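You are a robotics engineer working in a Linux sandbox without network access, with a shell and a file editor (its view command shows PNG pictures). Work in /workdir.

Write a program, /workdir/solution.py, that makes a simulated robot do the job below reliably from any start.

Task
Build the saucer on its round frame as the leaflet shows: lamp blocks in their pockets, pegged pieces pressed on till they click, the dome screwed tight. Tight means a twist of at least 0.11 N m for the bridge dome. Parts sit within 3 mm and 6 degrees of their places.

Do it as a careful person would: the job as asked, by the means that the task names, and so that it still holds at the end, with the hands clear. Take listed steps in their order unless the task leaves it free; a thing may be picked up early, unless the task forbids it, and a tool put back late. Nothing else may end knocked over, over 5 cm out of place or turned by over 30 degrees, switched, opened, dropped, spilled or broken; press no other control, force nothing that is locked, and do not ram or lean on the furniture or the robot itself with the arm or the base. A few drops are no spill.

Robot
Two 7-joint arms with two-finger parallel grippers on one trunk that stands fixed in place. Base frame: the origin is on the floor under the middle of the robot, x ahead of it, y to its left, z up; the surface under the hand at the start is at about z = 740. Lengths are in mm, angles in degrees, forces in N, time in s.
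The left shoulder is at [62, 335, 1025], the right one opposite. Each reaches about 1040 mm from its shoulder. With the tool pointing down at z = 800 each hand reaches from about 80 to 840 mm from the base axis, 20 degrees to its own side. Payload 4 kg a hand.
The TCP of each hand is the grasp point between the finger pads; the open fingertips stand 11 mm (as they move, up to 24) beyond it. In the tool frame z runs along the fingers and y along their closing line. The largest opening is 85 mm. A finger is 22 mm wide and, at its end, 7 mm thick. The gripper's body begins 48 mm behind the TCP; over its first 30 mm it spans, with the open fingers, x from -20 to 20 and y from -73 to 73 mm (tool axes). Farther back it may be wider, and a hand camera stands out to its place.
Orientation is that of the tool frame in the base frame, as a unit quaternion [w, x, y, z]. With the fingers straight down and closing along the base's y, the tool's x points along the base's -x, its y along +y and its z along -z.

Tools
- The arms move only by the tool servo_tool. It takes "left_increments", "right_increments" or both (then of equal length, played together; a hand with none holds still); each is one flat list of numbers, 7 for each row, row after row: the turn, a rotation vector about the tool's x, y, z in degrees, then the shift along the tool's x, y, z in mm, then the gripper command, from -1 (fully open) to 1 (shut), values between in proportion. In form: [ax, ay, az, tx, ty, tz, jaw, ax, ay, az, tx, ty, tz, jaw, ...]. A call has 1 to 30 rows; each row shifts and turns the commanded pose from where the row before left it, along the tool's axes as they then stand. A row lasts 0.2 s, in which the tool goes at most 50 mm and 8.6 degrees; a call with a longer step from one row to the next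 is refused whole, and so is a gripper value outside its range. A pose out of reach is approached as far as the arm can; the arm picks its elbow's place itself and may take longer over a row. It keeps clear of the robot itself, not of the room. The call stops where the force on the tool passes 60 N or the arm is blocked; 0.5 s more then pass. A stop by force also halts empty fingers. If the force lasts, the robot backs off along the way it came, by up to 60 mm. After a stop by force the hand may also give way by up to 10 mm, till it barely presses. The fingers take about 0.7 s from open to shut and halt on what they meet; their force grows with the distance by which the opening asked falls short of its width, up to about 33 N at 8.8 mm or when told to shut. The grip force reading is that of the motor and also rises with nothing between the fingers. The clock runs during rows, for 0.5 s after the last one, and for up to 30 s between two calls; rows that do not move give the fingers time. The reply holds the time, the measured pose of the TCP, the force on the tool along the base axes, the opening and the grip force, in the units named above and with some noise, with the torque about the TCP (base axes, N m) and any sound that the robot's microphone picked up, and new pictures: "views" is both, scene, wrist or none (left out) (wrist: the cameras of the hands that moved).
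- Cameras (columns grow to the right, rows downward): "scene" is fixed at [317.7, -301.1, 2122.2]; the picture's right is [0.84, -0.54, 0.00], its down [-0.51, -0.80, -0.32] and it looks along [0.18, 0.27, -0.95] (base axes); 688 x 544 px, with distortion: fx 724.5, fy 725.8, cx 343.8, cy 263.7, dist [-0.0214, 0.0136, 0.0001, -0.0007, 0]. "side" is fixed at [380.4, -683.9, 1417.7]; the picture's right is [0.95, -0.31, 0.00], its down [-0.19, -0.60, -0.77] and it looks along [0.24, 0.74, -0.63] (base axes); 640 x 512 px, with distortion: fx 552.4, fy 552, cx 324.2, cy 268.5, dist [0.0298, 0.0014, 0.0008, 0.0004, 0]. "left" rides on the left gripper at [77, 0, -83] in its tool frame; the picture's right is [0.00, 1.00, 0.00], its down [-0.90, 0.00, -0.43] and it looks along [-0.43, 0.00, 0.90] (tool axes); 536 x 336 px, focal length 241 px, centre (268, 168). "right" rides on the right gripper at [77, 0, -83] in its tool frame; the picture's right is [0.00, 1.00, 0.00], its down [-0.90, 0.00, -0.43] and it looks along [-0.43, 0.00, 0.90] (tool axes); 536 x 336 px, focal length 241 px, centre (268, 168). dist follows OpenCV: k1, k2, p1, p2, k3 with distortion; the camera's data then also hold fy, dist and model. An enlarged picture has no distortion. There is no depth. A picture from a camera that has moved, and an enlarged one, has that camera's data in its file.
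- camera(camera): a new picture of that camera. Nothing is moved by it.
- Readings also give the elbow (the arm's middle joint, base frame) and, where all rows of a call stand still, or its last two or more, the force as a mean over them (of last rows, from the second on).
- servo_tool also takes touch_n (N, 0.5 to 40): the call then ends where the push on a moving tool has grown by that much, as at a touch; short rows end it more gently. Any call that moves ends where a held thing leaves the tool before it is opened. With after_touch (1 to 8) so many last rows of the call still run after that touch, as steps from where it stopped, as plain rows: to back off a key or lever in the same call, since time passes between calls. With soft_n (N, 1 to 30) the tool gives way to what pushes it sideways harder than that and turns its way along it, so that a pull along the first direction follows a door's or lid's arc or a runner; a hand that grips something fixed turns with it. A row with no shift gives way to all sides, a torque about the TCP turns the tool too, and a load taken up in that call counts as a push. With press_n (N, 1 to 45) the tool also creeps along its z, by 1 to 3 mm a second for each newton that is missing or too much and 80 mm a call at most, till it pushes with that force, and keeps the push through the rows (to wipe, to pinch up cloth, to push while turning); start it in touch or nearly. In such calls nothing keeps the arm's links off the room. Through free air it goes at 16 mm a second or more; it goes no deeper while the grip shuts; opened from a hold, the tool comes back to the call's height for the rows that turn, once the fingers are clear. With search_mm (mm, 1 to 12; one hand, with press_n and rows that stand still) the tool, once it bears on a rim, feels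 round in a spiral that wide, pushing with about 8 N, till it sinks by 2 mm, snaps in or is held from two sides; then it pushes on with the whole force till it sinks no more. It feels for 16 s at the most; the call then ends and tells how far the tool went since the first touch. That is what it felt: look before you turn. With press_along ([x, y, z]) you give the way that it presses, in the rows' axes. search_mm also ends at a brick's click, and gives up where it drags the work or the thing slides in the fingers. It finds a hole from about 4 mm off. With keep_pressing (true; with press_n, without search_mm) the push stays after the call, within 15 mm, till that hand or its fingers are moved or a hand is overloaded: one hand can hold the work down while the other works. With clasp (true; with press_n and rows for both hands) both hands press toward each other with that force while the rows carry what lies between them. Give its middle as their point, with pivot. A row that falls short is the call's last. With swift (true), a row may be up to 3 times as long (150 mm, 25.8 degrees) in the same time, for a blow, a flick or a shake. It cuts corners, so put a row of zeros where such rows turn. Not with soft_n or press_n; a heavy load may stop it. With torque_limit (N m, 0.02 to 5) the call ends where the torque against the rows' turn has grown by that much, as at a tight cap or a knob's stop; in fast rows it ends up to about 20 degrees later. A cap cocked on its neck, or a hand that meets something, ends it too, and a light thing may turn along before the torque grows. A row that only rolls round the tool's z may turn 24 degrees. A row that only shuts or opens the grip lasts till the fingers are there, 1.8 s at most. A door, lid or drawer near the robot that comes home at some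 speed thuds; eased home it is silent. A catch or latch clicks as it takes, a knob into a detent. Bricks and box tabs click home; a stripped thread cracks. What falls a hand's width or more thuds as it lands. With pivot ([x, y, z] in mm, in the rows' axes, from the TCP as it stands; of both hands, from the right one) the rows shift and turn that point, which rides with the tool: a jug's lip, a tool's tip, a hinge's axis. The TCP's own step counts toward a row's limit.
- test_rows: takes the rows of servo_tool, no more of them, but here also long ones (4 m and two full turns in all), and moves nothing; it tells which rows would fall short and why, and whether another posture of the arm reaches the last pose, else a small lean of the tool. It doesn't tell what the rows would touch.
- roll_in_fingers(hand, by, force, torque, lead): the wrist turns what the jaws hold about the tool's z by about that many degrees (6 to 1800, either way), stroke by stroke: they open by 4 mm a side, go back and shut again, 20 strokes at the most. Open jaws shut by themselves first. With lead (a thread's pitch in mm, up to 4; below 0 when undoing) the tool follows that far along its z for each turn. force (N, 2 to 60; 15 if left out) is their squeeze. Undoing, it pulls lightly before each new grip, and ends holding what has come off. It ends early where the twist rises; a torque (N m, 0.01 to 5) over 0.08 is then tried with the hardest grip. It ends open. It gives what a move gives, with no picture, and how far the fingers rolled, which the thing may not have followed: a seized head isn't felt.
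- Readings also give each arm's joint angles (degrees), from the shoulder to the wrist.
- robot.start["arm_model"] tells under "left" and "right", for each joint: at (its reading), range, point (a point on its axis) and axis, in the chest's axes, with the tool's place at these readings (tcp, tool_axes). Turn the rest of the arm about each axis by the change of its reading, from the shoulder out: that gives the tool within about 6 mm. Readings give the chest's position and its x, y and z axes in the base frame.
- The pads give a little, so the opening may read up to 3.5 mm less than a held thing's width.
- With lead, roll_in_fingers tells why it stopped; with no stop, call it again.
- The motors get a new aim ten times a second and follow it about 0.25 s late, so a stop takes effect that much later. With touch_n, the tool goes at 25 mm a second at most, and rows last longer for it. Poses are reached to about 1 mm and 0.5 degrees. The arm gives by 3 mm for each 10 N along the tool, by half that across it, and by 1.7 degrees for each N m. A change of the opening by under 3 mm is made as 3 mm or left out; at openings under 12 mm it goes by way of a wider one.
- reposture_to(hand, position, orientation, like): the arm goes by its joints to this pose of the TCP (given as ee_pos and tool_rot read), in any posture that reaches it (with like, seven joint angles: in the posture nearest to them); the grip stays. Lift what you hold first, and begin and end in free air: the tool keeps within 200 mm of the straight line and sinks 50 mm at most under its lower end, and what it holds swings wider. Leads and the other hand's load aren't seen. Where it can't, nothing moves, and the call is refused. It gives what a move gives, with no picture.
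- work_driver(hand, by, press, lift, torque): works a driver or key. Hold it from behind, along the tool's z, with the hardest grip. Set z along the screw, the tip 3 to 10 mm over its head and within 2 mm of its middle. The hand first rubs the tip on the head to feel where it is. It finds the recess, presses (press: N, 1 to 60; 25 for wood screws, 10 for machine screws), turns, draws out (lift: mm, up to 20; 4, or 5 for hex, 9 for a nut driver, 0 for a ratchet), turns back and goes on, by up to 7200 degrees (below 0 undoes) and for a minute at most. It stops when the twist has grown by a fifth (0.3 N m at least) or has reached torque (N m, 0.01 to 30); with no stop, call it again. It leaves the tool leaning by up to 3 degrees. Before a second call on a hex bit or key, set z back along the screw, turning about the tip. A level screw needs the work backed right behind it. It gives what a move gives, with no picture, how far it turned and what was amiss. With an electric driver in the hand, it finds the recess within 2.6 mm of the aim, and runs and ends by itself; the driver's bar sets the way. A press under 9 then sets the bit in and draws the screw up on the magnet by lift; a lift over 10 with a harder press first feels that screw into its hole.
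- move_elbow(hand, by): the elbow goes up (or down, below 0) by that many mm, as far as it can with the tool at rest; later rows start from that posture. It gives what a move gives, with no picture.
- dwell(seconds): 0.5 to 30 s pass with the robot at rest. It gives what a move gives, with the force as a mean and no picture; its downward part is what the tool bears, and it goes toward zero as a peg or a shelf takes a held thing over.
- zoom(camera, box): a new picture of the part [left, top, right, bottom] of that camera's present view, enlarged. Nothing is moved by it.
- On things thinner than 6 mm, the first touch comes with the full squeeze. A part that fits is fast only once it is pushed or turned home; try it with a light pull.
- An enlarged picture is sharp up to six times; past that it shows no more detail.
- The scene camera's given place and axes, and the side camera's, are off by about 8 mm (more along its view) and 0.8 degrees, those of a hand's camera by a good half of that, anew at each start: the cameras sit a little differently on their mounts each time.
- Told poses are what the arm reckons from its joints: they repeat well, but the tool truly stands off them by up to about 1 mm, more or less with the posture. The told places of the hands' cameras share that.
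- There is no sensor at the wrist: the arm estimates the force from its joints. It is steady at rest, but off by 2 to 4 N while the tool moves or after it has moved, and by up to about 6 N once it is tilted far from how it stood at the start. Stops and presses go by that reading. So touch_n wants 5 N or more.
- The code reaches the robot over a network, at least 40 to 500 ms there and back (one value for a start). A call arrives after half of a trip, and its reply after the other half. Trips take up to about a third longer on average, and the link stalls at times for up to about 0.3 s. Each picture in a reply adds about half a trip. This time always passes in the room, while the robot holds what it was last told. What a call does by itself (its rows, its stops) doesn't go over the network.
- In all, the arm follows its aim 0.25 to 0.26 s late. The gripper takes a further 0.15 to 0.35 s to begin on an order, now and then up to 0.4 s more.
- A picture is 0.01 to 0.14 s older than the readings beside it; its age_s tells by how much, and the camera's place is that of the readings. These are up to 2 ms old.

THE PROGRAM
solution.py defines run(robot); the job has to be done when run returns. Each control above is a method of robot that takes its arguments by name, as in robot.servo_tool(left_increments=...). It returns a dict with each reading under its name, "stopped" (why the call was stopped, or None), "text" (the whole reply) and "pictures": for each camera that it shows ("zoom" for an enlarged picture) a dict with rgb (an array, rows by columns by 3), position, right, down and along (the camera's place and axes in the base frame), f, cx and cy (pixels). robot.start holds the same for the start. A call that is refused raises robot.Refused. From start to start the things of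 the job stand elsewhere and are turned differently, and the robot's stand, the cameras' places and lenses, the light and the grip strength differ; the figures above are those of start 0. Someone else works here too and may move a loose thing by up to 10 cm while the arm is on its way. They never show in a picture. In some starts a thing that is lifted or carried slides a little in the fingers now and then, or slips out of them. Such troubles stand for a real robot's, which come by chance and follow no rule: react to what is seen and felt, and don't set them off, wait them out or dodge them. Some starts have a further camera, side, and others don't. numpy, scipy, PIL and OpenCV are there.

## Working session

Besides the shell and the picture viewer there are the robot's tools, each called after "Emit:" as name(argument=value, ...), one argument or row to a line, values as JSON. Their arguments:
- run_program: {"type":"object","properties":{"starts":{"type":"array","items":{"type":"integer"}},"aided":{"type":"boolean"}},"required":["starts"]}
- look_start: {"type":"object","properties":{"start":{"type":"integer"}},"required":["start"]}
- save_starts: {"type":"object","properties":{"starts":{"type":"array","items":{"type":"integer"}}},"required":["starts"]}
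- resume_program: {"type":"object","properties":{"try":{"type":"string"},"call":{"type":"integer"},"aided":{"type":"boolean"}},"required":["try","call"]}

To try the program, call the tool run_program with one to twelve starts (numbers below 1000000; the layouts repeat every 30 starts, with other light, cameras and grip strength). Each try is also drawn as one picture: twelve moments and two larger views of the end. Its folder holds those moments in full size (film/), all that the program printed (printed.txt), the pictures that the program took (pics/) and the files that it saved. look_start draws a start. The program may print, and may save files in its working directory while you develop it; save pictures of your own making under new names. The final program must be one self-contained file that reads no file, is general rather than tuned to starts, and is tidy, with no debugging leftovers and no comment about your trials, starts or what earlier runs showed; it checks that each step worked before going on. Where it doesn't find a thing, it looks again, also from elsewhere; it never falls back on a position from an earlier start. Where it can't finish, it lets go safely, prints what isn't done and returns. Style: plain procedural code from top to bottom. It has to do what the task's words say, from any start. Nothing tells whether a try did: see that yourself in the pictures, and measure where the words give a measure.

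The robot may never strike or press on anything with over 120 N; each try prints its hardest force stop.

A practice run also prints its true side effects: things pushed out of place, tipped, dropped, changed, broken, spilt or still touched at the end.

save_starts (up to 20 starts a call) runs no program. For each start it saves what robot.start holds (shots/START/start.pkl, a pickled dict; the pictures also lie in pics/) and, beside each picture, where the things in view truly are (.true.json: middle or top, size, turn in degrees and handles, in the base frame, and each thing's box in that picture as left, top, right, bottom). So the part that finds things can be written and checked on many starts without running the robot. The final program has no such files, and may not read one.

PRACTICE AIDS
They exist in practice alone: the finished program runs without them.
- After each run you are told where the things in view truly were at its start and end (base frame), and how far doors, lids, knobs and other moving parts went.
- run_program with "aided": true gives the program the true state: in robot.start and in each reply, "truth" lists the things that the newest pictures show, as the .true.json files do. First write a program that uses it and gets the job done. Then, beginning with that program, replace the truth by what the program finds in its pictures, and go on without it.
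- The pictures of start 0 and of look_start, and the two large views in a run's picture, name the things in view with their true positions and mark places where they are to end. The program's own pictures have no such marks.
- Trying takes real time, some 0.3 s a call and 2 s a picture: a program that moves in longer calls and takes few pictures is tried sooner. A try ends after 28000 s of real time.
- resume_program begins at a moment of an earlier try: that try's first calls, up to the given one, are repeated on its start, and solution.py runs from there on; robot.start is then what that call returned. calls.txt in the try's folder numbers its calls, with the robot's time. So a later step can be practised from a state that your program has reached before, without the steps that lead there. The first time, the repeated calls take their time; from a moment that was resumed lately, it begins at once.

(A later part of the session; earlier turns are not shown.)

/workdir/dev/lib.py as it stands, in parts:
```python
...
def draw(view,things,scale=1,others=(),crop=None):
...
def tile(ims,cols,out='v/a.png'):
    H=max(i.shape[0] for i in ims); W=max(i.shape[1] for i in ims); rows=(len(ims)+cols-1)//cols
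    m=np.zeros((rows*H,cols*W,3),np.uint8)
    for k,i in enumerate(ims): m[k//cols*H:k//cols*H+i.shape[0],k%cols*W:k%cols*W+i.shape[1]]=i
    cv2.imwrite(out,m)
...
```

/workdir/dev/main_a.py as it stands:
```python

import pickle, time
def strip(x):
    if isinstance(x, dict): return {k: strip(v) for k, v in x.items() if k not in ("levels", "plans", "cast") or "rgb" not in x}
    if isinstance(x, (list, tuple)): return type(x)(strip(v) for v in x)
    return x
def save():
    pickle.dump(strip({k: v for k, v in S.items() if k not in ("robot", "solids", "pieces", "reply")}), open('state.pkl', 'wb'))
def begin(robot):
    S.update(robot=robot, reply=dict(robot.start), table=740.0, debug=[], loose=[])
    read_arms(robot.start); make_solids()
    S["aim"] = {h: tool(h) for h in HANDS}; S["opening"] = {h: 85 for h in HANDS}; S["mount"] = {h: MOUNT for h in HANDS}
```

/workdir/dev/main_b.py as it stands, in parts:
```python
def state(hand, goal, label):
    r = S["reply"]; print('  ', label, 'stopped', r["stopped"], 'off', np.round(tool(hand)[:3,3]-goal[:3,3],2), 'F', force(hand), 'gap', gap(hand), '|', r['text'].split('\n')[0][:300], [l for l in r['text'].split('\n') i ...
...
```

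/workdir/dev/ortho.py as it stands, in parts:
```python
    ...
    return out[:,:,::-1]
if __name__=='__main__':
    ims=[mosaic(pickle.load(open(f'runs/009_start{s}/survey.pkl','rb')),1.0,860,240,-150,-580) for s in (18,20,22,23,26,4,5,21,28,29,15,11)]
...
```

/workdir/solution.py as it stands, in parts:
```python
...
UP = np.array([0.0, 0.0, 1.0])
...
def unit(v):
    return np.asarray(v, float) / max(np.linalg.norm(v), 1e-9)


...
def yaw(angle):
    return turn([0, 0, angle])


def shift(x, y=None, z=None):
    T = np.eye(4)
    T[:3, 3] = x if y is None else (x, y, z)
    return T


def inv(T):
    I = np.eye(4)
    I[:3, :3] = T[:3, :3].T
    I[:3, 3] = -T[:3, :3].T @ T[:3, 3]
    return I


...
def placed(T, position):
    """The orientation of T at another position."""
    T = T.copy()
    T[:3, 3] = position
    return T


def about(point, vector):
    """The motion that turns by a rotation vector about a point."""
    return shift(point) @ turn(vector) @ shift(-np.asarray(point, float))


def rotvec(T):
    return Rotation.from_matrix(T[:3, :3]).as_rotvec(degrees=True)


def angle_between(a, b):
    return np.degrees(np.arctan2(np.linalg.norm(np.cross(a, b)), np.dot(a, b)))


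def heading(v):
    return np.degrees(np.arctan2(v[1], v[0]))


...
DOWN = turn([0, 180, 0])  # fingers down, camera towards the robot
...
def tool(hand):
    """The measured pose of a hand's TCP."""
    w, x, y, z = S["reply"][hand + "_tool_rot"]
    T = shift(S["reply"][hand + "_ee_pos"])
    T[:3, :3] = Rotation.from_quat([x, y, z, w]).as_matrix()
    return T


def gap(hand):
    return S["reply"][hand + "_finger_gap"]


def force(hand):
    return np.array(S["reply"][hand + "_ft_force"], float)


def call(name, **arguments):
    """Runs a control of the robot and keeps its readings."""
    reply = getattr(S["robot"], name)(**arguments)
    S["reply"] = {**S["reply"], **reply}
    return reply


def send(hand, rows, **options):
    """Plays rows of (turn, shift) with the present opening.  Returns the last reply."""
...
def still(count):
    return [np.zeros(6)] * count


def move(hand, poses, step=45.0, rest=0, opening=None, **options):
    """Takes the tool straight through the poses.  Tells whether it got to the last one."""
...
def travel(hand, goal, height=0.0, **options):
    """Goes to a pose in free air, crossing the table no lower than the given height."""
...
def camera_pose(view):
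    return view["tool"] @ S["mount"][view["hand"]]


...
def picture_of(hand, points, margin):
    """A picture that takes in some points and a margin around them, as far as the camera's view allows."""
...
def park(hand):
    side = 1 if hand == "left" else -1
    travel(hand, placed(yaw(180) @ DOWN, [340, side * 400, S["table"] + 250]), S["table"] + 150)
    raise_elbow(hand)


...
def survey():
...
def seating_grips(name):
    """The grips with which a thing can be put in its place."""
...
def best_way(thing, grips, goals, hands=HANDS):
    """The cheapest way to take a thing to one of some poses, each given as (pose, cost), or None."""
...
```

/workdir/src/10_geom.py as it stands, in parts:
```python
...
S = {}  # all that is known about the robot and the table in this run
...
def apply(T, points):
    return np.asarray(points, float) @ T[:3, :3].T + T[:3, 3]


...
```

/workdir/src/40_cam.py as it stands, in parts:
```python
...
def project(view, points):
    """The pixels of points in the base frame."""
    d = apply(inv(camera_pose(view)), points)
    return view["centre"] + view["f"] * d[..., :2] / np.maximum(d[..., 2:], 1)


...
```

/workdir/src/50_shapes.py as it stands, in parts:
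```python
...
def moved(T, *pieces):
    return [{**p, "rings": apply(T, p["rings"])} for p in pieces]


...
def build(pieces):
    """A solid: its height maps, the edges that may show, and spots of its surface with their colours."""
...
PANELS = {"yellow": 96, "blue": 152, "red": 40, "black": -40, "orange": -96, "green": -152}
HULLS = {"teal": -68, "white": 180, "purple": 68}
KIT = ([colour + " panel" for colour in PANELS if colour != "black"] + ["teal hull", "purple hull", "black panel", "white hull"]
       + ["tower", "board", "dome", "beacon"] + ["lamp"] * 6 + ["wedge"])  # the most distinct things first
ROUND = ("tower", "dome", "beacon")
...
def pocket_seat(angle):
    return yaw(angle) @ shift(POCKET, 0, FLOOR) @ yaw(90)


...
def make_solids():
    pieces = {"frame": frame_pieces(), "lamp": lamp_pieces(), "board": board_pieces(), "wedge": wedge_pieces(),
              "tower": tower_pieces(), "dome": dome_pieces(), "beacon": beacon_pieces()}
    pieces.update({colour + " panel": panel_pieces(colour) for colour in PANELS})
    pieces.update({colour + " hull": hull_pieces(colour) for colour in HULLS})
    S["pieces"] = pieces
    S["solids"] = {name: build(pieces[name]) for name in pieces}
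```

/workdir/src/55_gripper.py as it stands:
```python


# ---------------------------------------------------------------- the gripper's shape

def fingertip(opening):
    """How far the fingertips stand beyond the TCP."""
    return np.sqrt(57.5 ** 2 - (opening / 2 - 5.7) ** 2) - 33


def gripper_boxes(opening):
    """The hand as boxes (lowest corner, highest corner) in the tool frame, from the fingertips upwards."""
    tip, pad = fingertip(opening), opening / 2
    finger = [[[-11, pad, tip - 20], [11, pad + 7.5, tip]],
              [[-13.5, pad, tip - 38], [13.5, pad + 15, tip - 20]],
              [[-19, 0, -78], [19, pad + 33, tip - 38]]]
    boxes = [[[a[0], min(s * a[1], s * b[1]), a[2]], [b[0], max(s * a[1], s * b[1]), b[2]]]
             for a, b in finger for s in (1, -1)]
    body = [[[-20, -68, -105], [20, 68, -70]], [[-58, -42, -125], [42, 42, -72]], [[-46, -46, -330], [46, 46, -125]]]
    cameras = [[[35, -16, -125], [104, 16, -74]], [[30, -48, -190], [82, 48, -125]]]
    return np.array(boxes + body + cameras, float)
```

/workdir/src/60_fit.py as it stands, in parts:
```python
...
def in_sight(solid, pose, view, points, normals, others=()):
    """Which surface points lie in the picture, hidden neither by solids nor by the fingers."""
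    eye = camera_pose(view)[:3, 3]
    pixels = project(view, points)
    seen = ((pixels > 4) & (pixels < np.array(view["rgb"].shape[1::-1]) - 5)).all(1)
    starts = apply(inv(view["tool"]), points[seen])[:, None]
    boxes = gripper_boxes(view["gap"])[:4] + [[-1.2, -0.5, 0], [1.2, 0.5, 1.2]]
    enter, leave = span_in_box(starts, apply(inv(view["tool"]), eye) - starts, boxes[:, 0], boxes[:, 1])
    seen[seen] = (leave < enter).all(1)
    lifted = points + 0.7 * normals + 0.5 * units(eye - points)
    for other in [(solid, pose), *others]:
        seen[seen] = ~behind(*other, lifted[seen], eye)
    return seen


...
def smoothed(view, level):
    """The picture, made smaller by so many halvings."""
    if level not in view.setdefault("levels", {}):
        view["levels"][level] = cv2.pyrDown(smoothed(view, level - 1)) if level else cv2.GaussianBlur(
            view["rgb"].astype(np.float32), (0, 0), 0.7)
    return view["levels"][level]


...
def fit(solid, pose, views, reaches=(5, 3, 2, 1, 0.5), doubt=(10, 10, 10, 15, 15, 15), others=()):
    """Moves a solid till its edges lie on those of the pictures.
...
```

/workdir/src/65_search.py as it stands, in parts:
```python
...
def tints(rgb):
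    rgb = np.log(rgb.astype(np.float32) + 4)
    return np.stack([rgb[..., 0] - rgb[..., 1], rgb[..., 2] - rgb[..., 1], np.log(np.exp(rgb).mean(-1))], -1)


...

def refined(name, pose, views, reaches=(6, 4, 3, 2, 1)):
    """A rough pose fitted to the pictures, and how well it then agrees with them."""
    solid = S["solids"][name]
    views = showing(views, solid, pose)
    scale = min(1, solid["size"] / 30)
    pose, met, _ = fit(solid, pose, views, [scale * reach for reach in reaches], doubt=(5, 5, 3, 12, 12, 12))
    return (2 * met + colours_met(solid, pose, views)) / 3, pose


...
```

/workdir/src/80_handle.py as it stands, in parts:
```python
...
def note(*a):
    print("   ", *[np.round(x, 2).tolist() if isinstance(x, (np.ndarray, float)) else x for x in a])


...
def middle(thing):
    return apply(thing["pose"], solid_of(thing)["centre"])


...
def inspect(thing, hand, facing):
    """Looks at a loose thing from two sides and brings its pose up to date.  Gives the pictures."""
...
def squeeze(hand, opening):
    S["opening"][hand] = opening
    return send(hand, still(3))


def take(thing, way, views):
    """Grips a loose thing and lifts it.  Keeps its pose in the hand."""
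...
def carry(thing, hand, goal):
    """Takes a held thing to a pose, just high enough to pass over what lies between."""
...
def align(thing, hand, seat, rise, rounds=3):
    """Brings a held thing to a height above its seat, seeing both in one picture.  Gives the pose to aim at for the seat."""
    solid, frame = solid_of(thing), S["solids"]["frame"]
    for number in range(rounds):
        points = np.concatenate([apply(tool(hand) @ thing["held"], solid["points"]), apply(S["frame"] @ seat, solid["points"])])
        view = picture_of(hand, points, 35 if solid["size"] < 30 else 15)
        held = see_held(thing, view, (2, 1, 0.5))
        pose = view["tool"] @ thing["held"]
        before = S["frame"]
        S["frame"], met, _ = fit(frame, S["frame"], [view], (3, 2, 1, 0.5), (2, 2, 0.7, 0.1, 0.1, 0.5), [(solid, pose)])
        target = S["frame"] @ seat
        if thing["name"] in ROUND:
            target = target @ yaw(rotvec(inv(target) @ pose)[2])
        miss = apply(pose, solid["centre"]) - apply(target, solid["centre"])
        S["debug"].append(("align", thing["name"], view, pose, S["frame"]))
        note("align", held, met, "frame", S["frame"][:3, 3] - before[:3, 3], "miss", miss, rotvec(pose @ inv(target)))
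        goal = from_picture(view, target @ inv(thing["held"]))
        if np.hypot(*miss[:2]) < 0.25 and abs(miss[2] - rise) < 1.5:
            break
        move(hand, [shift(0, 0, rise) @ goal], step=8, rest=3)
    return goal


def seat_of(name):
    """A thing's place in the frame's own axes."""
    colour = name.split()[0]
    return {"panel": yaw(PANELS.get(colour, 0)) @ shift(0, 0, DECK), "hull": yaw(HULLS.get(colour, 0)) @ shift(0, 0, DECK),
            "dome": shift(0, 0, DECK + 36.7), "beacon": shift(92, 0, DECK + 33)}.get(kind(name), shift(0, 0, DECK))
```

```bash
cd /workdir; grep -v -E "^(left|right|chest|time)[ _:]" runs/011_start18/printed.txt | sed -n '20,200p' | cut -c1-230 | head -70; grep -n -i -E "click|sound" runs/011_start18/printed.txt runs/011_start18/calls.txt | head
```

```text
    pregrasp right 15.72 32 0.86 [0.28, 0.39, -0.3]
    down True None [1.6, 1.8, 0.9]
    gap 16.0 16 34.7 [1.7, 1.8, 1.2]
    lifted 16.0 0.79 [0.09, 0.12, 0.3] [-0.11, 0.22, -0.08]
    align 0.65 0.84 frame [0.91, -0.39, -1.13] miss [-2.29, 1.63, 59.91] [0.15, -0.04, 0.22]
    align 0.67 0.86 frame [-0.14, 0.04, 0.17] miss [-0.16, -0.11, 47.16] [0.22, 0.29, -0.38]
   touch stopped stopped in row 24 (right hand): the force on the tool changed by as much as was asked; the commanded pose now lies on the row's line, as far along as the tool got off [-0.9   0.93  5.34] F [0.8 0.3 0.4] gap 16.0 |
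stopped in row 24 (right hand): the force on the tool changed by as much as was asked; the commanded pose now lies on the row's line, as far along as the tool got
   press 10 stopped None off [-0.6   1.13  2.94] F [-2.1 -1.6  8.9] gap 16.0 | time: 210.1 []
   press 20 stopped None off [-0.8   1.23  0.54] F [-3.9 -2.7 20.2] gap 16.0 | time: 211.8 []
   press 30 stopped None off [-0.5   1.03 -2.36] F [-5.9 -4.2 30.2] gap 16.0 | time: 213.6 []
   still stopped None off [-0.4   1.13 -2.46] F [-5.8 -4.2 30. ] gap 16.0 | time: 215.0 []
   open stopped None off [-0.3   0.83 -2.26] F [0.7 1.2 0.5] gap 22.0 | time: 217.9 []
   up stopped None off [ -2.4  -0.4 -17.9] F [ 1.   1.4 -0.7] gap 22.0 | time: 220.3 []
    placed 0.81 0.81 [-0.1, 0.0, 0.1] [0.09, -0.11, -0.02]
red panel 222.7
    inspect red panel [0.88, 0.88, 0.47, 0.41] [486.0, 172.39, 757.05] 0.22
    pregrasp left 11.87 61.8 0.95 [0.07, -0.04, 0.37]
    down True None [-0.8, 0.4, 1.7]
    gap 46.0 45.8 34.8 [0.3, -0.3, -0.1]
    lifted 46.0 0.85 [-0.67, -0.08, -0.13] [-0.31, 0.44, 0.09]
    align 0.81 0.61 frame [-0.29, 0.35, 0.55] miss [-0.51, 0.55, 22.17] [0.19, -0.58, -0.08]
    align 0.84 0.58 frame [0.03, 0.05, -0.06] miss [-0.45, -0.21, 10.34] [0.25, -0.22, -0.01]
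    align 0.84 0.59 frame [-0.14, 0.1, 0.2] miss [0.22, -0.27, 9.87] [0.25, -0.24, 0.11]
   touch stopped stopped in row 6 (left hand): the force on the tool changed by as much as was asked; the commanded pose now lies on the row's line, as far along as the tool got off [ 0.07 -0.66  6.45] F [ 0.1 -0.2  1. ] gap 46.0 
stopped in row 6 (left hand): the force on the tool changed by as much as was asked; the commanded pose now lies on the row's line, as far along as the tool got
   press 10 stopped None off [-0.03 -0.66  5.55] F [-1.   1.4 10. ] gap 46.0 | time: 261.6 []
   press 20 stopped None off [ 0.07 -0.56  5.35] F [-5.4  4.5 21. ] gap 46.0 | time: 263.4 []
   press 30 stopped None off [ 0.37 -0.76  5.05] F [-7.   5.  27.7] gap 46.0 | time: 265.2 []
   still stopped None off [ 0.37 -0.76  4.95] F [-6.7  4.8 27.5] gap 46.0 | time: 266.6 []
   open stopped None off [-0.03 -0.26  5.65] F [-0.2 -0.9  0.2] gap 52.1 | time: 269.2 []
   up stopped None off [ -1.   -0.1 -19.5] F [ 0.3 -0.6 -0.8] gap 52.1 | time: 271.6 []
    placed 0.64 0.8 [1.81, -2.91, 6.02] [-1.02, 13.42, -1.96]
teal hull 273.5
    inspect teal hull [0.91, 0.9, 0.45, 0.45] [399.65, -241.47, 762.42] 0.24
    pregrasp right 11.12 61.2 0.93 [0.03, -0.51, 0.37]
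    down True None [-0.9, 0.4, 1.4]
    gap 45.2 45.2 34.9 [-1.1, 0.5, 1.3]
    lifted 45.2 0.92 [0.25, 0.12, 0.37] [0.23, -0.05, -0.1]
    align 0.88 0.78 frame [0.62, -0.69, -0.57] miss [-0.99, 0.58, 22.68] [-0.18, -0.31, -0.64]
    align 0.88 0.73 frame [0.06, -0.17, -0.32] miss [-0.29, -0.12, 9.7] [0.24, -0.13, 0.39]
    align 0.88 0.73 frame [-0.17, 0.21, 0.02] miss [0.59, -0.17, 9.65] [-0.31, 0.34, -0.08]
   touch stopped stopped in row 7 (right hand): the force on the tool changed by as much as was asked; the commanded pose now lies on the row's line, as far along as the tool got off [ 0.96 -0.75  5.18] F [-1.5  0.5  2.3] gap 45.2
stopped in row 7 (right hand): the force on the tool changed by as much as was asked; the commanded pose now lies on the row's line, as far along as the tool got
   press 10 stopped None off [ 1.06 -0.65  3.38] F [-3.4  0.   8.5] gap 45.2 | time: 313.4 []
   press 20 stopped None off [ 1.26 -0.35 -0.12] F [-5.3 -2.2 19.7] gap 45.2 | time: 315.2 []
   press 30 stopped None off [ 1.26 -0.35 -0.22] F [-8.4 -3.9 28.5] gap 45.2 | time: 317.0 []
   still stopped None off [ 1.36 -0.35 -0.22] F [-8.3 -3.9 28.4] gap 45.2 | time: 318.4 []
   open stopped None off [ 1.36 -0.35 -0.02] F [-0.9  1.2  0.6] gap 51.3 | time: 321.2 []
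   up stopped None off [ -0.5   0.3 -16. ] F [ 0.  -0.3 -1.2] gap 51.3 | time: 323.6 []
    placed 0.89 0.79 [-0.09, 0.25, 0.32] [-0.33, 0.16, 0.17]
```

```bash
cd /workdir; grep -v -E "^(left|right|chest|time)[ _:]" runs/011_start18/printed.txt | sed -n '1,19p' | cut -c1-200; sed -n '60,100p' runs/011_start18/calls.txt | tr '\n' ';'; cat > dev/sh.py <<'E'
from lib import *
make_solids()
def load(run):
    st=pickle.load(open(f'runs/{run}/state.pkl','rb')); S.update(st); return st['debug']
def pics(D,kinds,names=None,over=True,scale=1):
    ims=[]
    for d in D:
        if d[0] not in kinds or (names and d[1] not in names): continue
        sol=S['solids'][d[1]]; F=S['solids']['frame']
        if d[0]=='inspect': L=[(v,[(sol,d[3][0][1])] if d[3] else []) for v in d[2]]
        elif d[0]=='lifted': L=[(d[2],[(sol,d[2]['tool']@d[3])])]
        elif d[0] in('align','placed'): L=[(d[2],[(sol,d[3]),(F,d[4])])]
        else: L=[(d[2],[(sol,d[3])])]
        for v,th in L:
            im=draw(v,th if over else [],scale); cv2.putText(im,d[0]+' '+d[1],(4,14),0,.5,(0,255,255),1); ims.append(im)
    return ims
if __name__=='__main__':
    D=load(sys.argv[1]); ims=pics(D,sys.argv[2].split(','),sys.argv[3].split(',') if len(sys.argv)>3 and sys.argv[3] else None,over=len(sys.argv)<5)
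    print(len(ims)); tile(ims[:12],3)
E
cd dev; python sh.py 011_start18 align,placed
```

```text
lamp 105.4
    inspect lamp [0.94, 0.94, 0.84, 0.84, 0.61, 0.56] [355.47, 65.74, 756.66] 179.45
    pregrasp left 12.33 25 0.97 [-0.22, -0.37, -0.01]
    down True None [0.1, -1.1, 0.2]
    gap 9.1 9 35.0 [0.2, -0.9, 0.0]
    lifted 8.7 0.55 [-0.16, 0.01, -0.05] [-0.05, -0.04, 0.01]
    align 0.51 0.63 frame [-0.51, 0.42, 0.59] miss [0.6, 0.85, 19.22] [0.08, -0.38, -0.18]
    align 0.53 0.63 frame [0.25, 0.0, 0.12] miss [0.25, -0.34, 7.8] [-0.16, 0.1, 0.15]
    align 0.53 0.64 frame [-0.27, -0.06, 0.36] miss [-0.85, 0.57, 7.74] [-0.24, 0.19, 0.08]
   touch stopped None off [ 0.52  0.51 -0.65] F [-0.2 -0.8  4.3] gap 8.7 | time: 159.6 []
   press 10 stopped None off [ 0.52  0.51 -0.85] F [-2.5  0.7 10.5] gap 8.7 | time: 161.4 []
   press 20 stopped None off [ 0.52  0.31 -1.05] F [-5.7  2.7 19.6] gap 8.7 | time: 163.2 []
   press 30 stopped None off [ 0.92  0.11 -1.95] F [-8.   4.8 20.8] gap 8.7 | time: 165.1 []
   still stopped None off [ 1.02  0.01 -1.95] F [-9.   5.  29.1] gap 8.7 | time: 166.5 []
   open stopped None off [ 1.02  0.11 -1.45] F [ 0.5 -0.9  0.4] gap 14.8 | time: 169.3 []
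   up stopped None off [ -0.1   0.8 -18.2] F [-0.6 -0.2 -1. ] gap 14.8 | time: 171.6 []
    placed 0.98 0.75 [0.07, 0.27, -0.77] [1.17, -0.23, 0.0]
board 173.8
    inspect board [0.82, 0.82, 0.64, 0.64] [462.84, -389.61, 758.83] 0.2
60 137.9 s zoom;61 139.1 s servo_tool;62 141.5 s servo_tool;63 143.5 s servo_tool;64 145.3 s servo_tool;65 145.5 s zoom;66 151.0 s servo_tool;67 151.3 s zoom;68 153.2 s servo_tool;69 153.5 s zoom;70 155.2 s servo_tool;71 155.5 s zoom;72 157.3 s servo_tool;73 159.6 s servo_tool;74 161.4 s servo_tool;75 163.2 s servo_tool;76 165.1 s servo_tool;77 166.5 s servo_tool;78 169.3 s servo_tool;79 171.6 s servo_tool;80 173.8 s servo_tool;81 174.1 s zoom;82 178.2 s servo_tool;83 181.1 s servo_tool;84 181.3 s zoom;85 184.0 s servo_tool;86 184.2 s zoom;87 187.4 s servo_tool;88 187.7 s zoom;89 188.9 s servo_tool;90 191.3 s servo_tool;91 193.3 s servo_tool;92 195.1 s servo_tool;93 195.3 s zoom;94 199.9 s servo_tool;95 200.2 s zoom;96 202.2 s servo_tool;97 202.5 s zoom;98 208.3 s servo_tool;99 210.1 s servo_tool;100 211.8 s servo_tool;15
```

View /workdir/v/a.png

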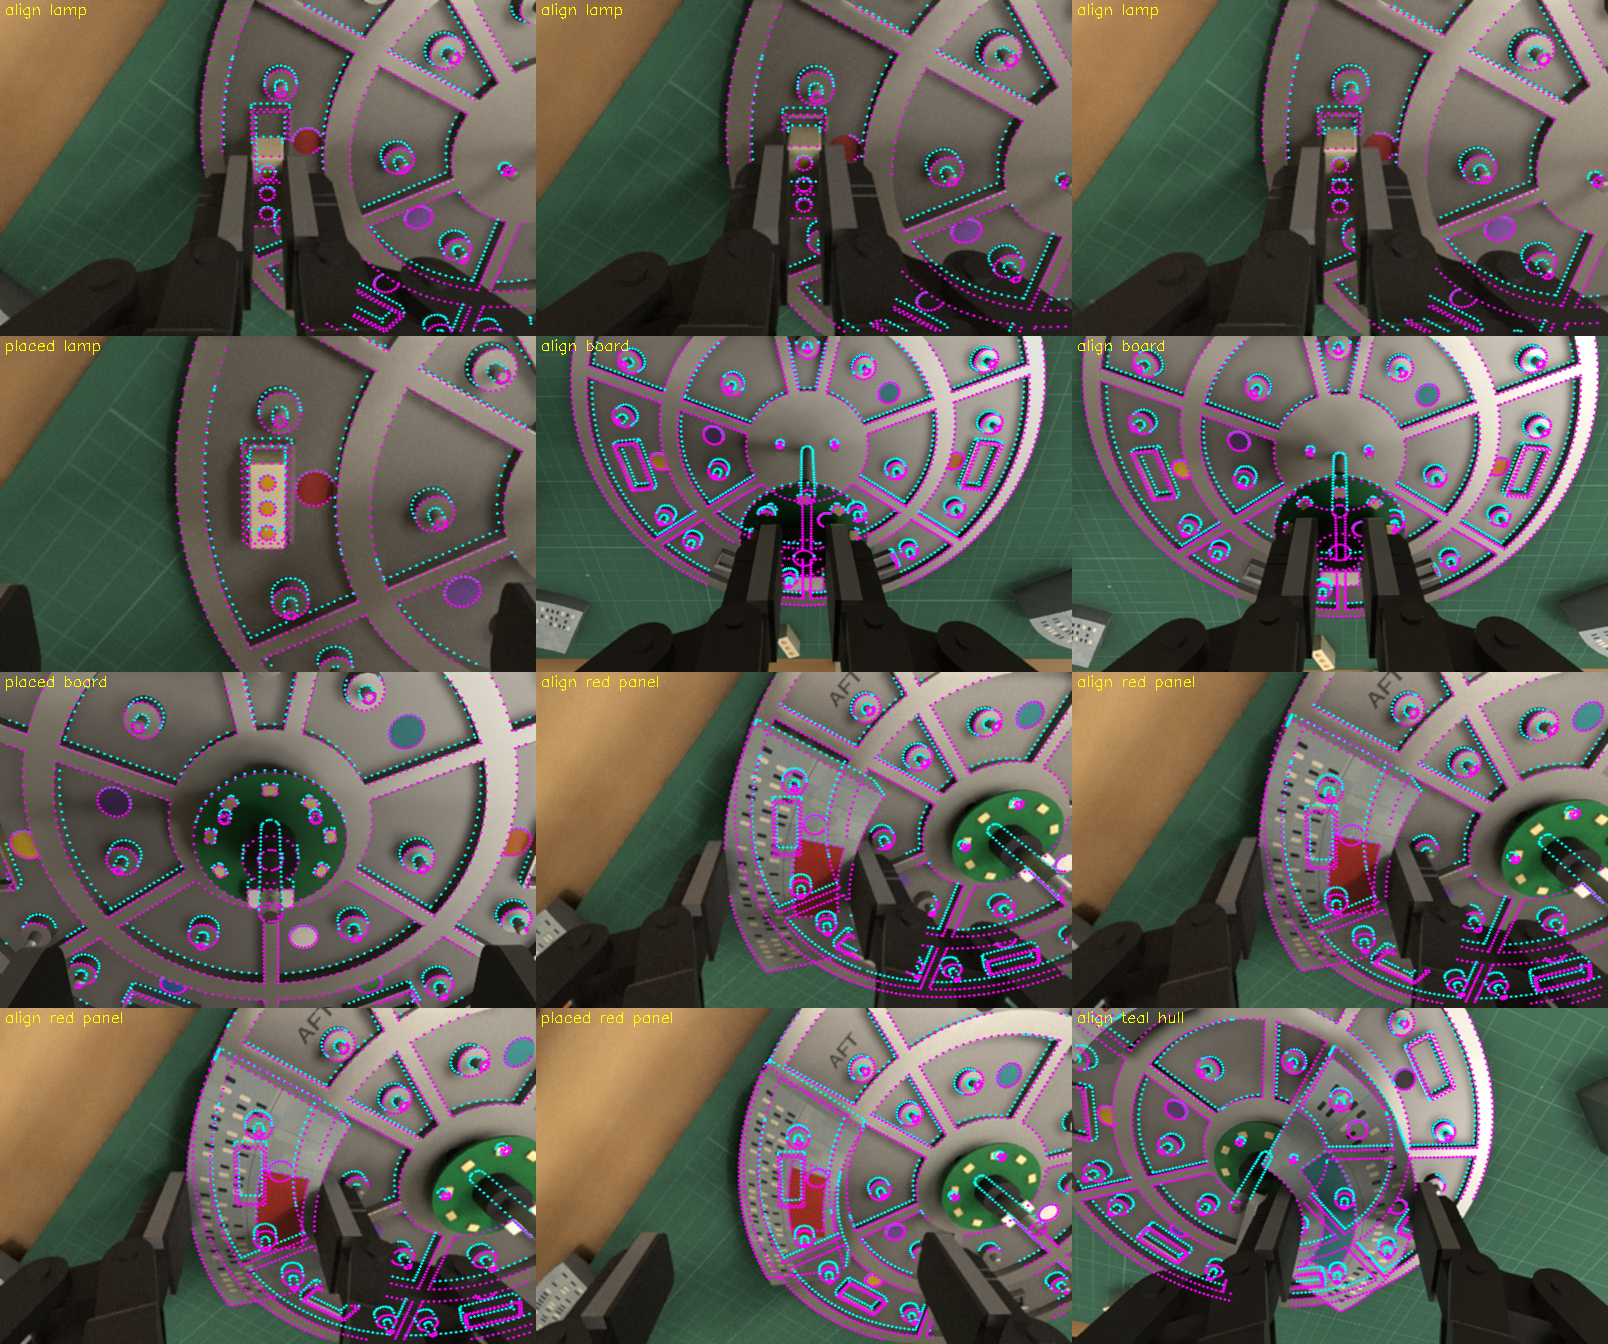

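```bash
cd /workdir; cat > dev/main_b.py <<'E'
def extra(r): return [l for l in r['text'].split('\n') if not l.startswith(('left','right','chest','time'))]
def run(robot):
    begin(robot); h='left'
    park('right')
    T=placed(yaw(180)@DOWN,[600,100,860]); travel(h,T,rest=3)
    def rel(label,d,step=8,rest=3,**o):
        S['cmd']=S['cmd']+d
        T=S['aim'][h]; S['aim'][h]=T
        n=int(np.linalg.norm(d)/step)+1
        r=send(h,[np.r_[0,0,0,T[:3,:3].T@np.array(d,float)/n]]*n+still(rest),**o)
        print(label,np.round(tool(h)[:3,3]-S['cmd'],1),force(h),extra(r))
    S['cmd']=tool(h)[:3,3].copy()
    for i in range(4): rel('still',np.zeros(3))
    for i in range(3):
        rel('down',np.array([0,0,-10.])); rel('up',np.array([0,0,10.]))
    for i in range(3): rel('down2',np.array([0,0,-4.]),step=2)
    rel('still',np.zeros(3))
    for i in range(5): rel('x+',np.array([.3,0,0]))
    for i in range(3): rel('x-',np.array([-.3,0,0]))
    for i in range(4): rel('y+',np.array([0,.3,0]))
    rel('down',np.array([0,0,-10.]),rest=10)
    for i in range(3): rel('still',np.zeros(3))
    rel('down',np.array([0,0,-10.]),rest=0)
    for i in range(2): rel('still',np.zeros(3))
    g=placed(T,[700,420,790]); travel(h,placed(T,[560,330,850]),opening=0); travel(h,placed(T,[560,330,790]),rest=3); S['cmd']=tool(h)[:3,3].copy()
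    rel('touch',np.array([0,0,-25.]),step=2,touch_n=6); S['cmd']=tool(h)[:3,3].copy()
    rel('still',np.zeros(3))
    rel('press',np.zeros(3),rest=6,press_n=30)
    rel('still',np.zeros(3))
    for i in range(7): rel('up',np.array([0,0,3.]))
E
cat src/*.py dev/main_a.py dev/main_b.py > solution.py
```

```text
(no output)
```

Emit:
run_program(
  starts=[18],
)

```text
start 18: the program ran to its end; ended at 95 s after 48 calls; force stops 0; side effects: none; picture: runs/012_start18/film.png
truly, at the start (base frame, mm): window lamp block middle [356.0, 65.0, 756.0], turned 0.0 degrees; window lamp block middle [376.0, 23.0, 756.0], turned 131.0 degrees; window lamp block middle [333.0, 26.0, 756.0], turned 26.0 degrees; window lamp block middle [319.0, -70.0, 752.0], turned 19.0 degrees; window lamp block middle [361.0, -26.0, 756.0], turned -157.0 degrees; window lamp block middle [319.0, -126.0, 752.0], turned -38.0 degrees; bridge tower middle [545.0, -390.0, 768.0], turned -90.0 degrees; red hatch deck panel middle [488.0, 174.0, 757.0], turned -126.0 degrees; yellow hatch deck panel middle [347.0, 321.0, 757.0], turned -156.0 degrees; blue hatch deck panel middle [672.0, 326.0, 754.0], turned 75.0 degrees; green hatch deck panel middle [486.0, 318.0, 757.0], turned 64.0 degrees; orange hatch deck panel middle [634.0, 185.0, 757.0], turned 18.0 degrees; black hatch deck panel middle [390.0, 170.0, 757.0], turned -53.0 degrees; purple band hull piece middle [610.0, -236.0, 764.0], turned -156.0 degrees; white band hull piece middle [317.0, -378.0, 761.0], turned -85.0 degrees; teal band hull piece middle [404.0, -242.0, 764.0], turned 156.0 degrees
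truly, at the end (base frame, mm): window lamp block middle [356.0, 65.0, 756.0], turned 0.0 degrees; window lamp block middle [376.0, 23.0, 756.0], turned 131.0 degrees; window lamp block middle [333.0, 26.0, 756.0], turned 26.0 degrees; window lamp block middle [319.0, -71.0, 752.0], turned 19.0 degrees; window lamp block middle [361.0, -26.0, 756.0], turned -157.0 degrees; window lamp block middle [319.0, -126.0, 752.0], turned -39.0 degrees; bridge tower middle [545.0, -390.0, 768.0], turned -90.0 degrees; red hatch deck panel middle [488.0, 174.0, 757.0], turned -126.0 degrees; yellow hatch deck panel middle [347.0, 321.0, 757.0], turned -156.0 degrees; blue hatch deck panel middle [672.0, 326.0, 754.0], turned 75.0 degrees; green hatch deck panel middle [486.0, 318.0, 757.0], turned 64.0 degrees; orange hatch deck panel middle [634.0, 185.0, 757.0], turned 18.0 degrees; black hatch deck panel middle [390.0, 170.0, 757.0], turned -53.0 degrees; purple band hull piece middle [610.0, -236.0, 764.0], turned -156.0 degrees; white band hull piece middle [317.0, -378.0, 761.0], turned -85.0 degrees; teal band hull piece middle [404.0, -242.0, 764.0], turned 156.0 degrees
still [0.  0.1 0. ] [-0.1  0.6  0.1] []
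still [0. 0. 0.] [-0.1  0.6  0.2] []
still [0.  0.1 0. ] [-0.3  0.6  0.1] []
still [0.  0.1 0. ] [-0.1  0.6  0.3] []
down [ 0.   0.2 -0.5] [-0.6  0.1  0. ] []
up [-0.1 -0.1 -0.3] [-0.4  0.9 -1.9] []
down [ 0.3  0.  -0.4] [-0.4 -0.7  0.6] []
up [-0.3  0.1 -0.4] [ 0.4  0.  -1.4] []
down [-0.2  0.  -0.6] [ 0.5 -0.7  0.6] []
up [-0.1  0.2 -0.5] [-0.1 -1.5 -1.8] []
down2 [0.1 0.1 0. ] [ 0.4 -1.2 -1.1] []
down2 [ 0.2 -0.1  0.1] [ 0.3 -1.1  0.6] []
down2 [-0.1 -0.2  0.3] [ 0.  -0.3 -0.3] []
still [-0.1 -0.2  0.4] [ 0.  -0.3 -0.4] []
x+ [-0.4 -0.2  0.4] [ 0.  -0.2 -0.3] []
x+ [-0.7 -0.2  0.4] [ 0.1 -0.2 -0.3] []
x+ [ 0.2  0.2 -0.6] [ 0.3 -0.1  0.7] []
x+ [-0.1  0.2 -0.6] [ 0.4 -0.2  0.7] []
x+ [-0.4  0.2 -0.6] [ 0.4 -0.1  0.7] []
x- [-0.1  0.2 -0.6] [ 0.2 -0.1  0.7] []
x- [ 0.2  0.2 -0.6] [ 0.3 -0.2  0.7] []
x- [ 0.5  0.2 -0.6] [ 0.3 -0.3  0.6] []
y+ [ 0.5 -0.1 -0.6] [ 0.2 -0.2  0.7] []
y+ [ 0.5  0.6 -0.6] [-0.5 -0.2  0.5] []
y+ [ 0.5  0.3 -0.7] [-0.2 -0.3  0.4] []
y+ [ 0.5  0.  -0.7] [-0.4 -0.3  0.5] []
down [-0.2  0.   0. ] [ 0.9 -0.5  1. ] []
still [-0.1  0.   0.1] [ 0.9 -0.6  1.2] []
still [-0.1  0.   0.1] [ 0.9 -0.5  1.1] []
still [-0.1  0.   0.1] [ 0.8 -0.6  1. ] []
down [ 0.3 -0.1  0. ] [ 0.6 -1.1  1.6] []
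still [0.3 0.  0.2] [ 0.5 -0.8  1.6] []
still [0.3 0.  0.2] [ 0.6 -0.5  1.5] []
touch [ 0.5 -0.2  8.7] [-0.3 -0.1  0.9] ["stopped in row 12 (left hand): the force on the tool changed by as much as was asked; the commanded pose now lies on the row's line, as far along as the tool got"]
still [0. 0. 0.] [-0.4  0.   0.7] []
press [ 0.1  0.  -0.3] [-9.6  0.3 30.6] []
still [ 0.1  0.  -0.3] [-9.4  0.3 30.6] []
up [ 0.2  0.  -3.3] [-7.7 -0.2 26.1] []
up [ 0.3  0.  -6.3] [-5.9 -0.1 20.5] []
up [ 0.3  0.  -9.2] [-4.1 -0.3 15.1] []
up [  0.3   0.  -12.2] [-2.3 -0.4  9.4] []
up [  0.3   0.  -15.1] [-0.7 -0.5  3.9] []
up [  0.3  -0.2 -15.9] [-0.4 -1.   0.9] []
up [  0.2  -0.2 -16.1] [-0.1 -1.  -1.3] []
```

```bash
cd /workdir/dev; cat > t6.py <<'E'
from sh import *
D=load('011_start18'); ims=[]
for d in D:
    if d[0] in('align','pregrasp') and d[1] in ('lamp','red panel','board'):
        v=d[2]; k=1.5
        if ims and (d[0],d[1])==last: continue
        last=(d[0],d[1])
        im=(255*(v['rgb'][:,:,::-1]/255.)**.55).astype('u1'); im=cv2.resize(im,None,fx=k,fy=k)
        for lo,hi in gripper_boxes(v['gap'])[[1,3,5]]:
            P=np.array([[x,y,z] for x in(lo[0],hi[0]) for y in(lo[1],hi[1]) for z in(lo[2],hi[2])]); u=(project(v,apply(v['tool'],P))*k).astype(int)
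            for i in range(8):
                for j in (1,2,4):
                    if i&j==0: cv2.line(im,tuple(u[i].tolist()),tuple(u[i|j].tolist()),(0,255,255),1)
        ims.append(im); print(last,v['gap'],v['f'])
tile([ims[i] for i in (0,1,3,5)],2)
E
python t6.py
```

```text
('pregrasp', 'lamp') 24.7 1189.4
('align', 'lamp') 8.7 424.4
('pregrasp', 'board') 31.5 908.6
('align', 'board') 16.0 351.7
('pregrasp', 'red panel') 61.6 448.0
('align', 'red panel') 46.0 320.2
```

View /workdir/v/a.png

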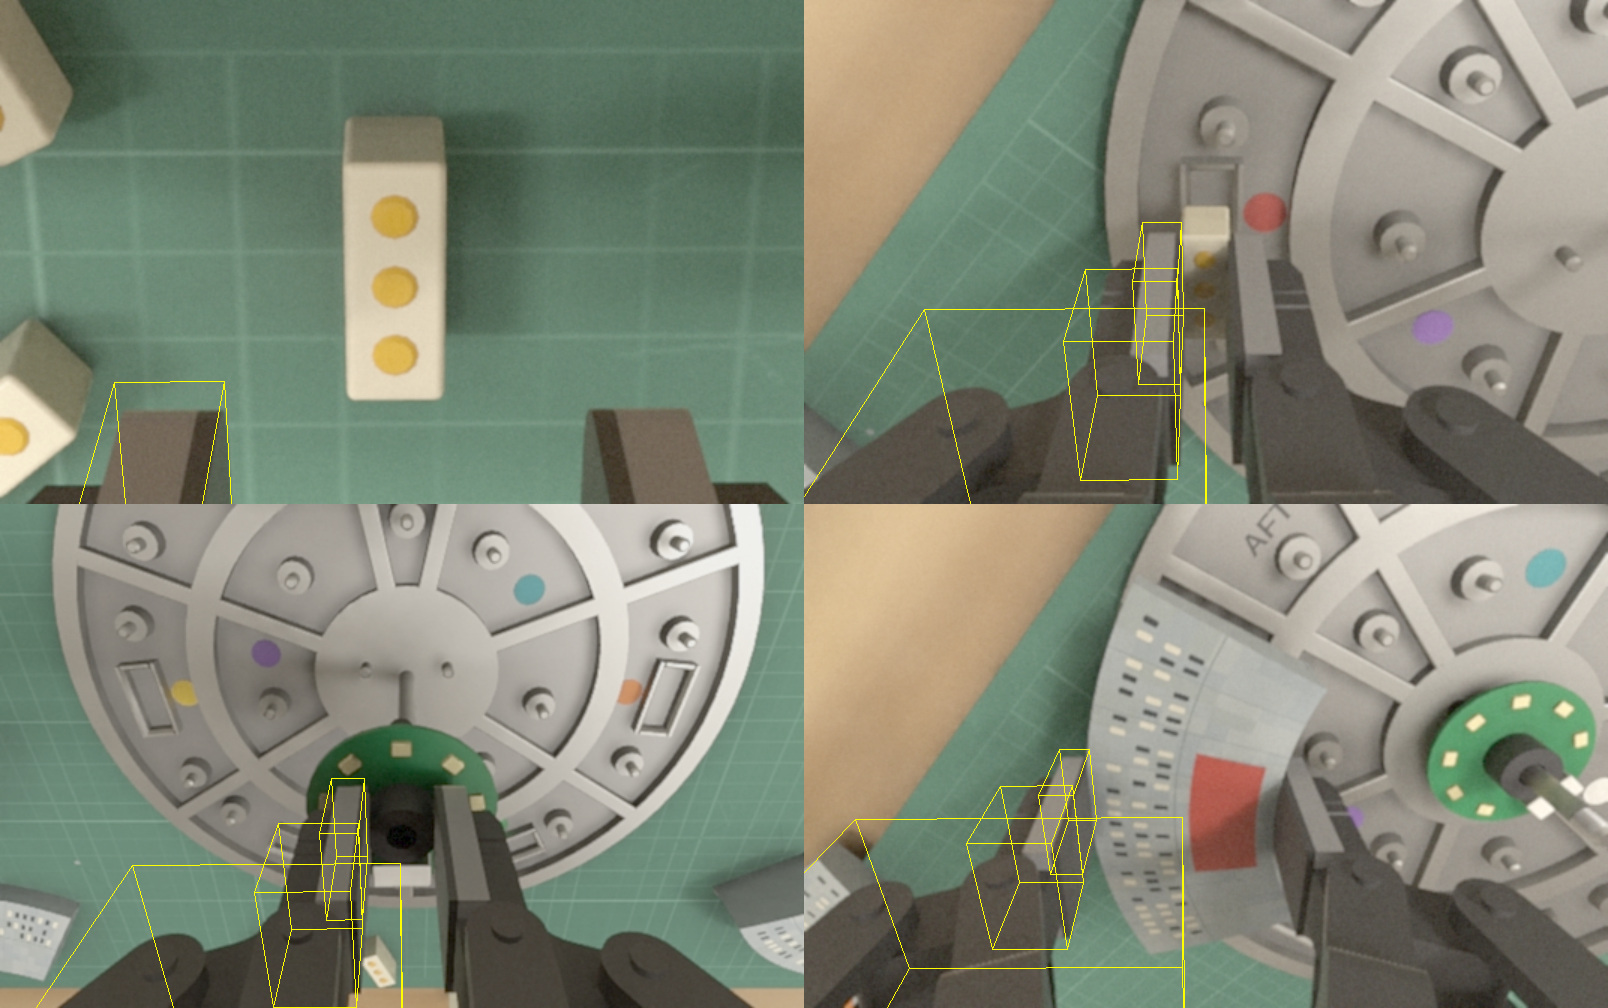

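```bash
cd /workdir; python - <<'E'
s=open('src/55_gripper.py').read()
s=s.replace('''[[-19, 0, -78], [19, pad + 33, tip - 38]]]''','''[[-19, pad, -78], [19, pad + 33, tip - 40]]]''').replace("[[-13.5, pad, tip - 38], [13.5, pad + 15, tip - 20]]","[[-13.5, pad, tip - 40], [13.5, pad + 15, tip - 20]]")
s=s.replace('''body = [[[-20, -68, -105], [20, 68, -70]],''','''body = [[[-20, -pad - 1, -78], [20, pad + 1, -48]], [[-20, -68, -105], [20, 68, -60]],
           ''')
open('src/55_gripper.py','w').write(s)
s=open('src/60_fit.py').read()
s=s.replace('gripper_boxes(view["gap"])[:4]','gripper_boxes(view["gap"])[:8]')
open('src/60_fit.py','w').write(s)
s=open('src/65_search.py').read()
s=s.replace('''def refined(name''','''def lights_showing(pose, view):
    """How squarely a lamp block's top faces a camera, and how much yellower it is where the lights belong."""
    spots = np.array([[x, y, 12.2] for y in (0, -3.2, 3.2) for x in (-7, 0, 7)])
    points = apply(pose, spots)
    if not in_sight(S["solids"]["lamp"], pose, view, points, np.tile(pose[:3, 2], (9, 1))).all():
        return 0.0, 0.0
    blue = tints(cv2.remap(smoothed(view, 0), project(view, points[None]).astype(np.float32), None, cv2.INTER_LINEAR))[0, :, 1]
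    return unit(camera_pose(view)[:3, 3] - points[1]) @ pose[:3, 2], np.median(blue[3:]) - blue[:3].mean()


def right_way_up(pose, views):
    """A lamp block's outline fits two ways.  The face that shows best tells which is the right one."""
    poses = pose, pose @ about([0, 0, 6], [180, 0, 0])
    _, yellower, face = max((*lights_showing(poses[face], view), face) for face in (0, 1) for view in views)
    return poses[face if yellower > 0.07 else 1 - face]


def refined(name''')
s=s.replace('''    return (2 * met +''','''    if name == "lamp" and views:
        pose, met, _ = fit(solid, right_way_up(pose, views), views, [0.5])
    return (2 * met +''')
open('src/65_search.py','w').write(s)
s=open('src/50_shapes.py').read()
s=s.replace('''+ ["lamp"] * 6 + ["wedge"])''','''+ ["wedge"] + ["lamp"] * 6)''')
open('src/50_shapes.py','w').write(s)
s=open('src/80_handle.py').read()
s=s.replace('''        if np.hypot(*miss[:2]) < 0.25 and abs(miss[2] - rise) < 1.5:
            break
''','''        if np.hypot(*miss[:2]) < 1 and abs(miss[2] - rise) < 2:
            break
''')
s+='''

def unload(hand):
    """Takes back the push that the arm has stored up."""
    for _ in range(4):
        if force(hand)[2] < 4:
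            break
        send(hand, [np.r_[0, 0, 0, tool(hand)[2, :3] * max(0.15 * force(hand)[2], 0.8)]] * 2 + still(1))
    S["aim"][hand] = tool(hand)
'''
open('src/80_handle.py','w').write(s)
E
cat > dev/main_b.py <<'E'
def extra(r): return [l for l in r['text'].split('\n') if not l.startswith(('left_','right_','left j','right j','chest','time','stopped in row'))]
def state(hand, goal, label):
    r = S["reply"]; print('  ', label, (r["stopped"] or '')[:20], 'off', np.round(tool(hand)[:3,3]-goal[:3,3],1), 'F', force(hand), 'gap', gap(hand), 't', r['time'], extra(r))
def do(name, seat, rise, off=0):
    things = [t for t in S['loose'] if t['name'] == name and t['pose'][2,2] > .9]
    if not things: print('no', name); return
    thing = min(things, key=lambda t: abs(middle(t)[1]-60))
    print(name, S['reply']['time'])
    goals = [(S['frame'] @ seat @ yaw(a), 0) for a in (range(0,360,30) if name in ROUND else (0,180) if name=='lamp' else (0,))]
    way = best_way(thing, seating_grips(name), goals)
    if not way: print('no way'); return
    hand = way['hand']
    views = inspect(thing, hand, 180)
    way = best_way(thing, seating_grips(name), goals, [hand])
    if not way: print('no way 2'); return
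    seat = inv(S['frame']) @ way['goal']
    take(thing, way, views)
    carry(thing, hand, shift(0, 0, rise + 12) @ way['goal'])
    goal = shift(off,0,0) @ align(thing, hand, seat, rise)
    move(hand, [shift(0,0,-2) @ goal], step=2, rest=2, touch_n=6); state(hand, goal, 'touch')
    down = (-tool(hand)[2,:3]).tolist()
    if name == 'dome':
        for i in range(3):
            r = call('roll_in_fingers', hand=hand, by=1800, force=30, torque=.15, lead=1.0); state(hand, goal, 'roll')
    elif name != 'lamp':
        send(hand, still(5), press_n=28, search_mm=3, press_along=down); state(hand, goal, 'search')
    unload(hand); state(hand, goal, 'unload')
    squeeze(hand, way['width'] + 6); state(hand, goal, 'open')
    g = shift(0, 0, 45) @ S['aim'][hand]
    move(hand, [g], step=15, rest=0); state(hand, g, 'up')
    squeeze(hand, 85)
    solid = S['solids'][name]
    view = picture_of(hand, apply(S['frame'] @ seat, solid['points']), 20)
    pose, met, _ = fit(solid, S['frame'] @ seat, [view], (3,2,1,.5), others=[(S['solids']['frame'], S['frame'])])
    F, met2, _ = fit(S['solids']['frame'], S['frame'], [view], (3,2,1,.5), others=[(solid, pose)])
    D = inv(F @ seat) @ pose
    note('placed', met, met2, apply(D, solid['centre']) - solid['centre'], rotvec(D), heading(F[:3,0]))
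    S['debug'].append(('placed', name, view, pose, F))
    S['pieces']['frame'] += moved(seat, *S['pieces'][name]); S['solids']['frame'] = build(S['pieces']['frame'])
def run(robot):
    begin(robot); S['busy'] = None
    try:
        survey()
        for th in S['loose']: note(th['name'], middle(th), angle_between(th['pose'][:3,2],UP))
        do('lamp', pocket_seat(40), 8)
        do('board', seat_of('board'), 47)
        for i,c in enumerate(PANELS): do(c+' panel', seat_of(c+' panel'), 10, off=1.5*(i==1))
        for c in HULLS: do(c+' hull', seat_of(c+' hull'), 18)
        do('wedge', seat_of('wedge'), 32)
        do('tower', seat_of('tower'), 47)
        do('dome', seat_of('dome'), 11)
        do('beacon', seat_of('beacon'), 11)
    finally: save()
E
cat src/*.py dev/main_a.py dev/main_b.py > solution.py
```

```text
(no output)
```

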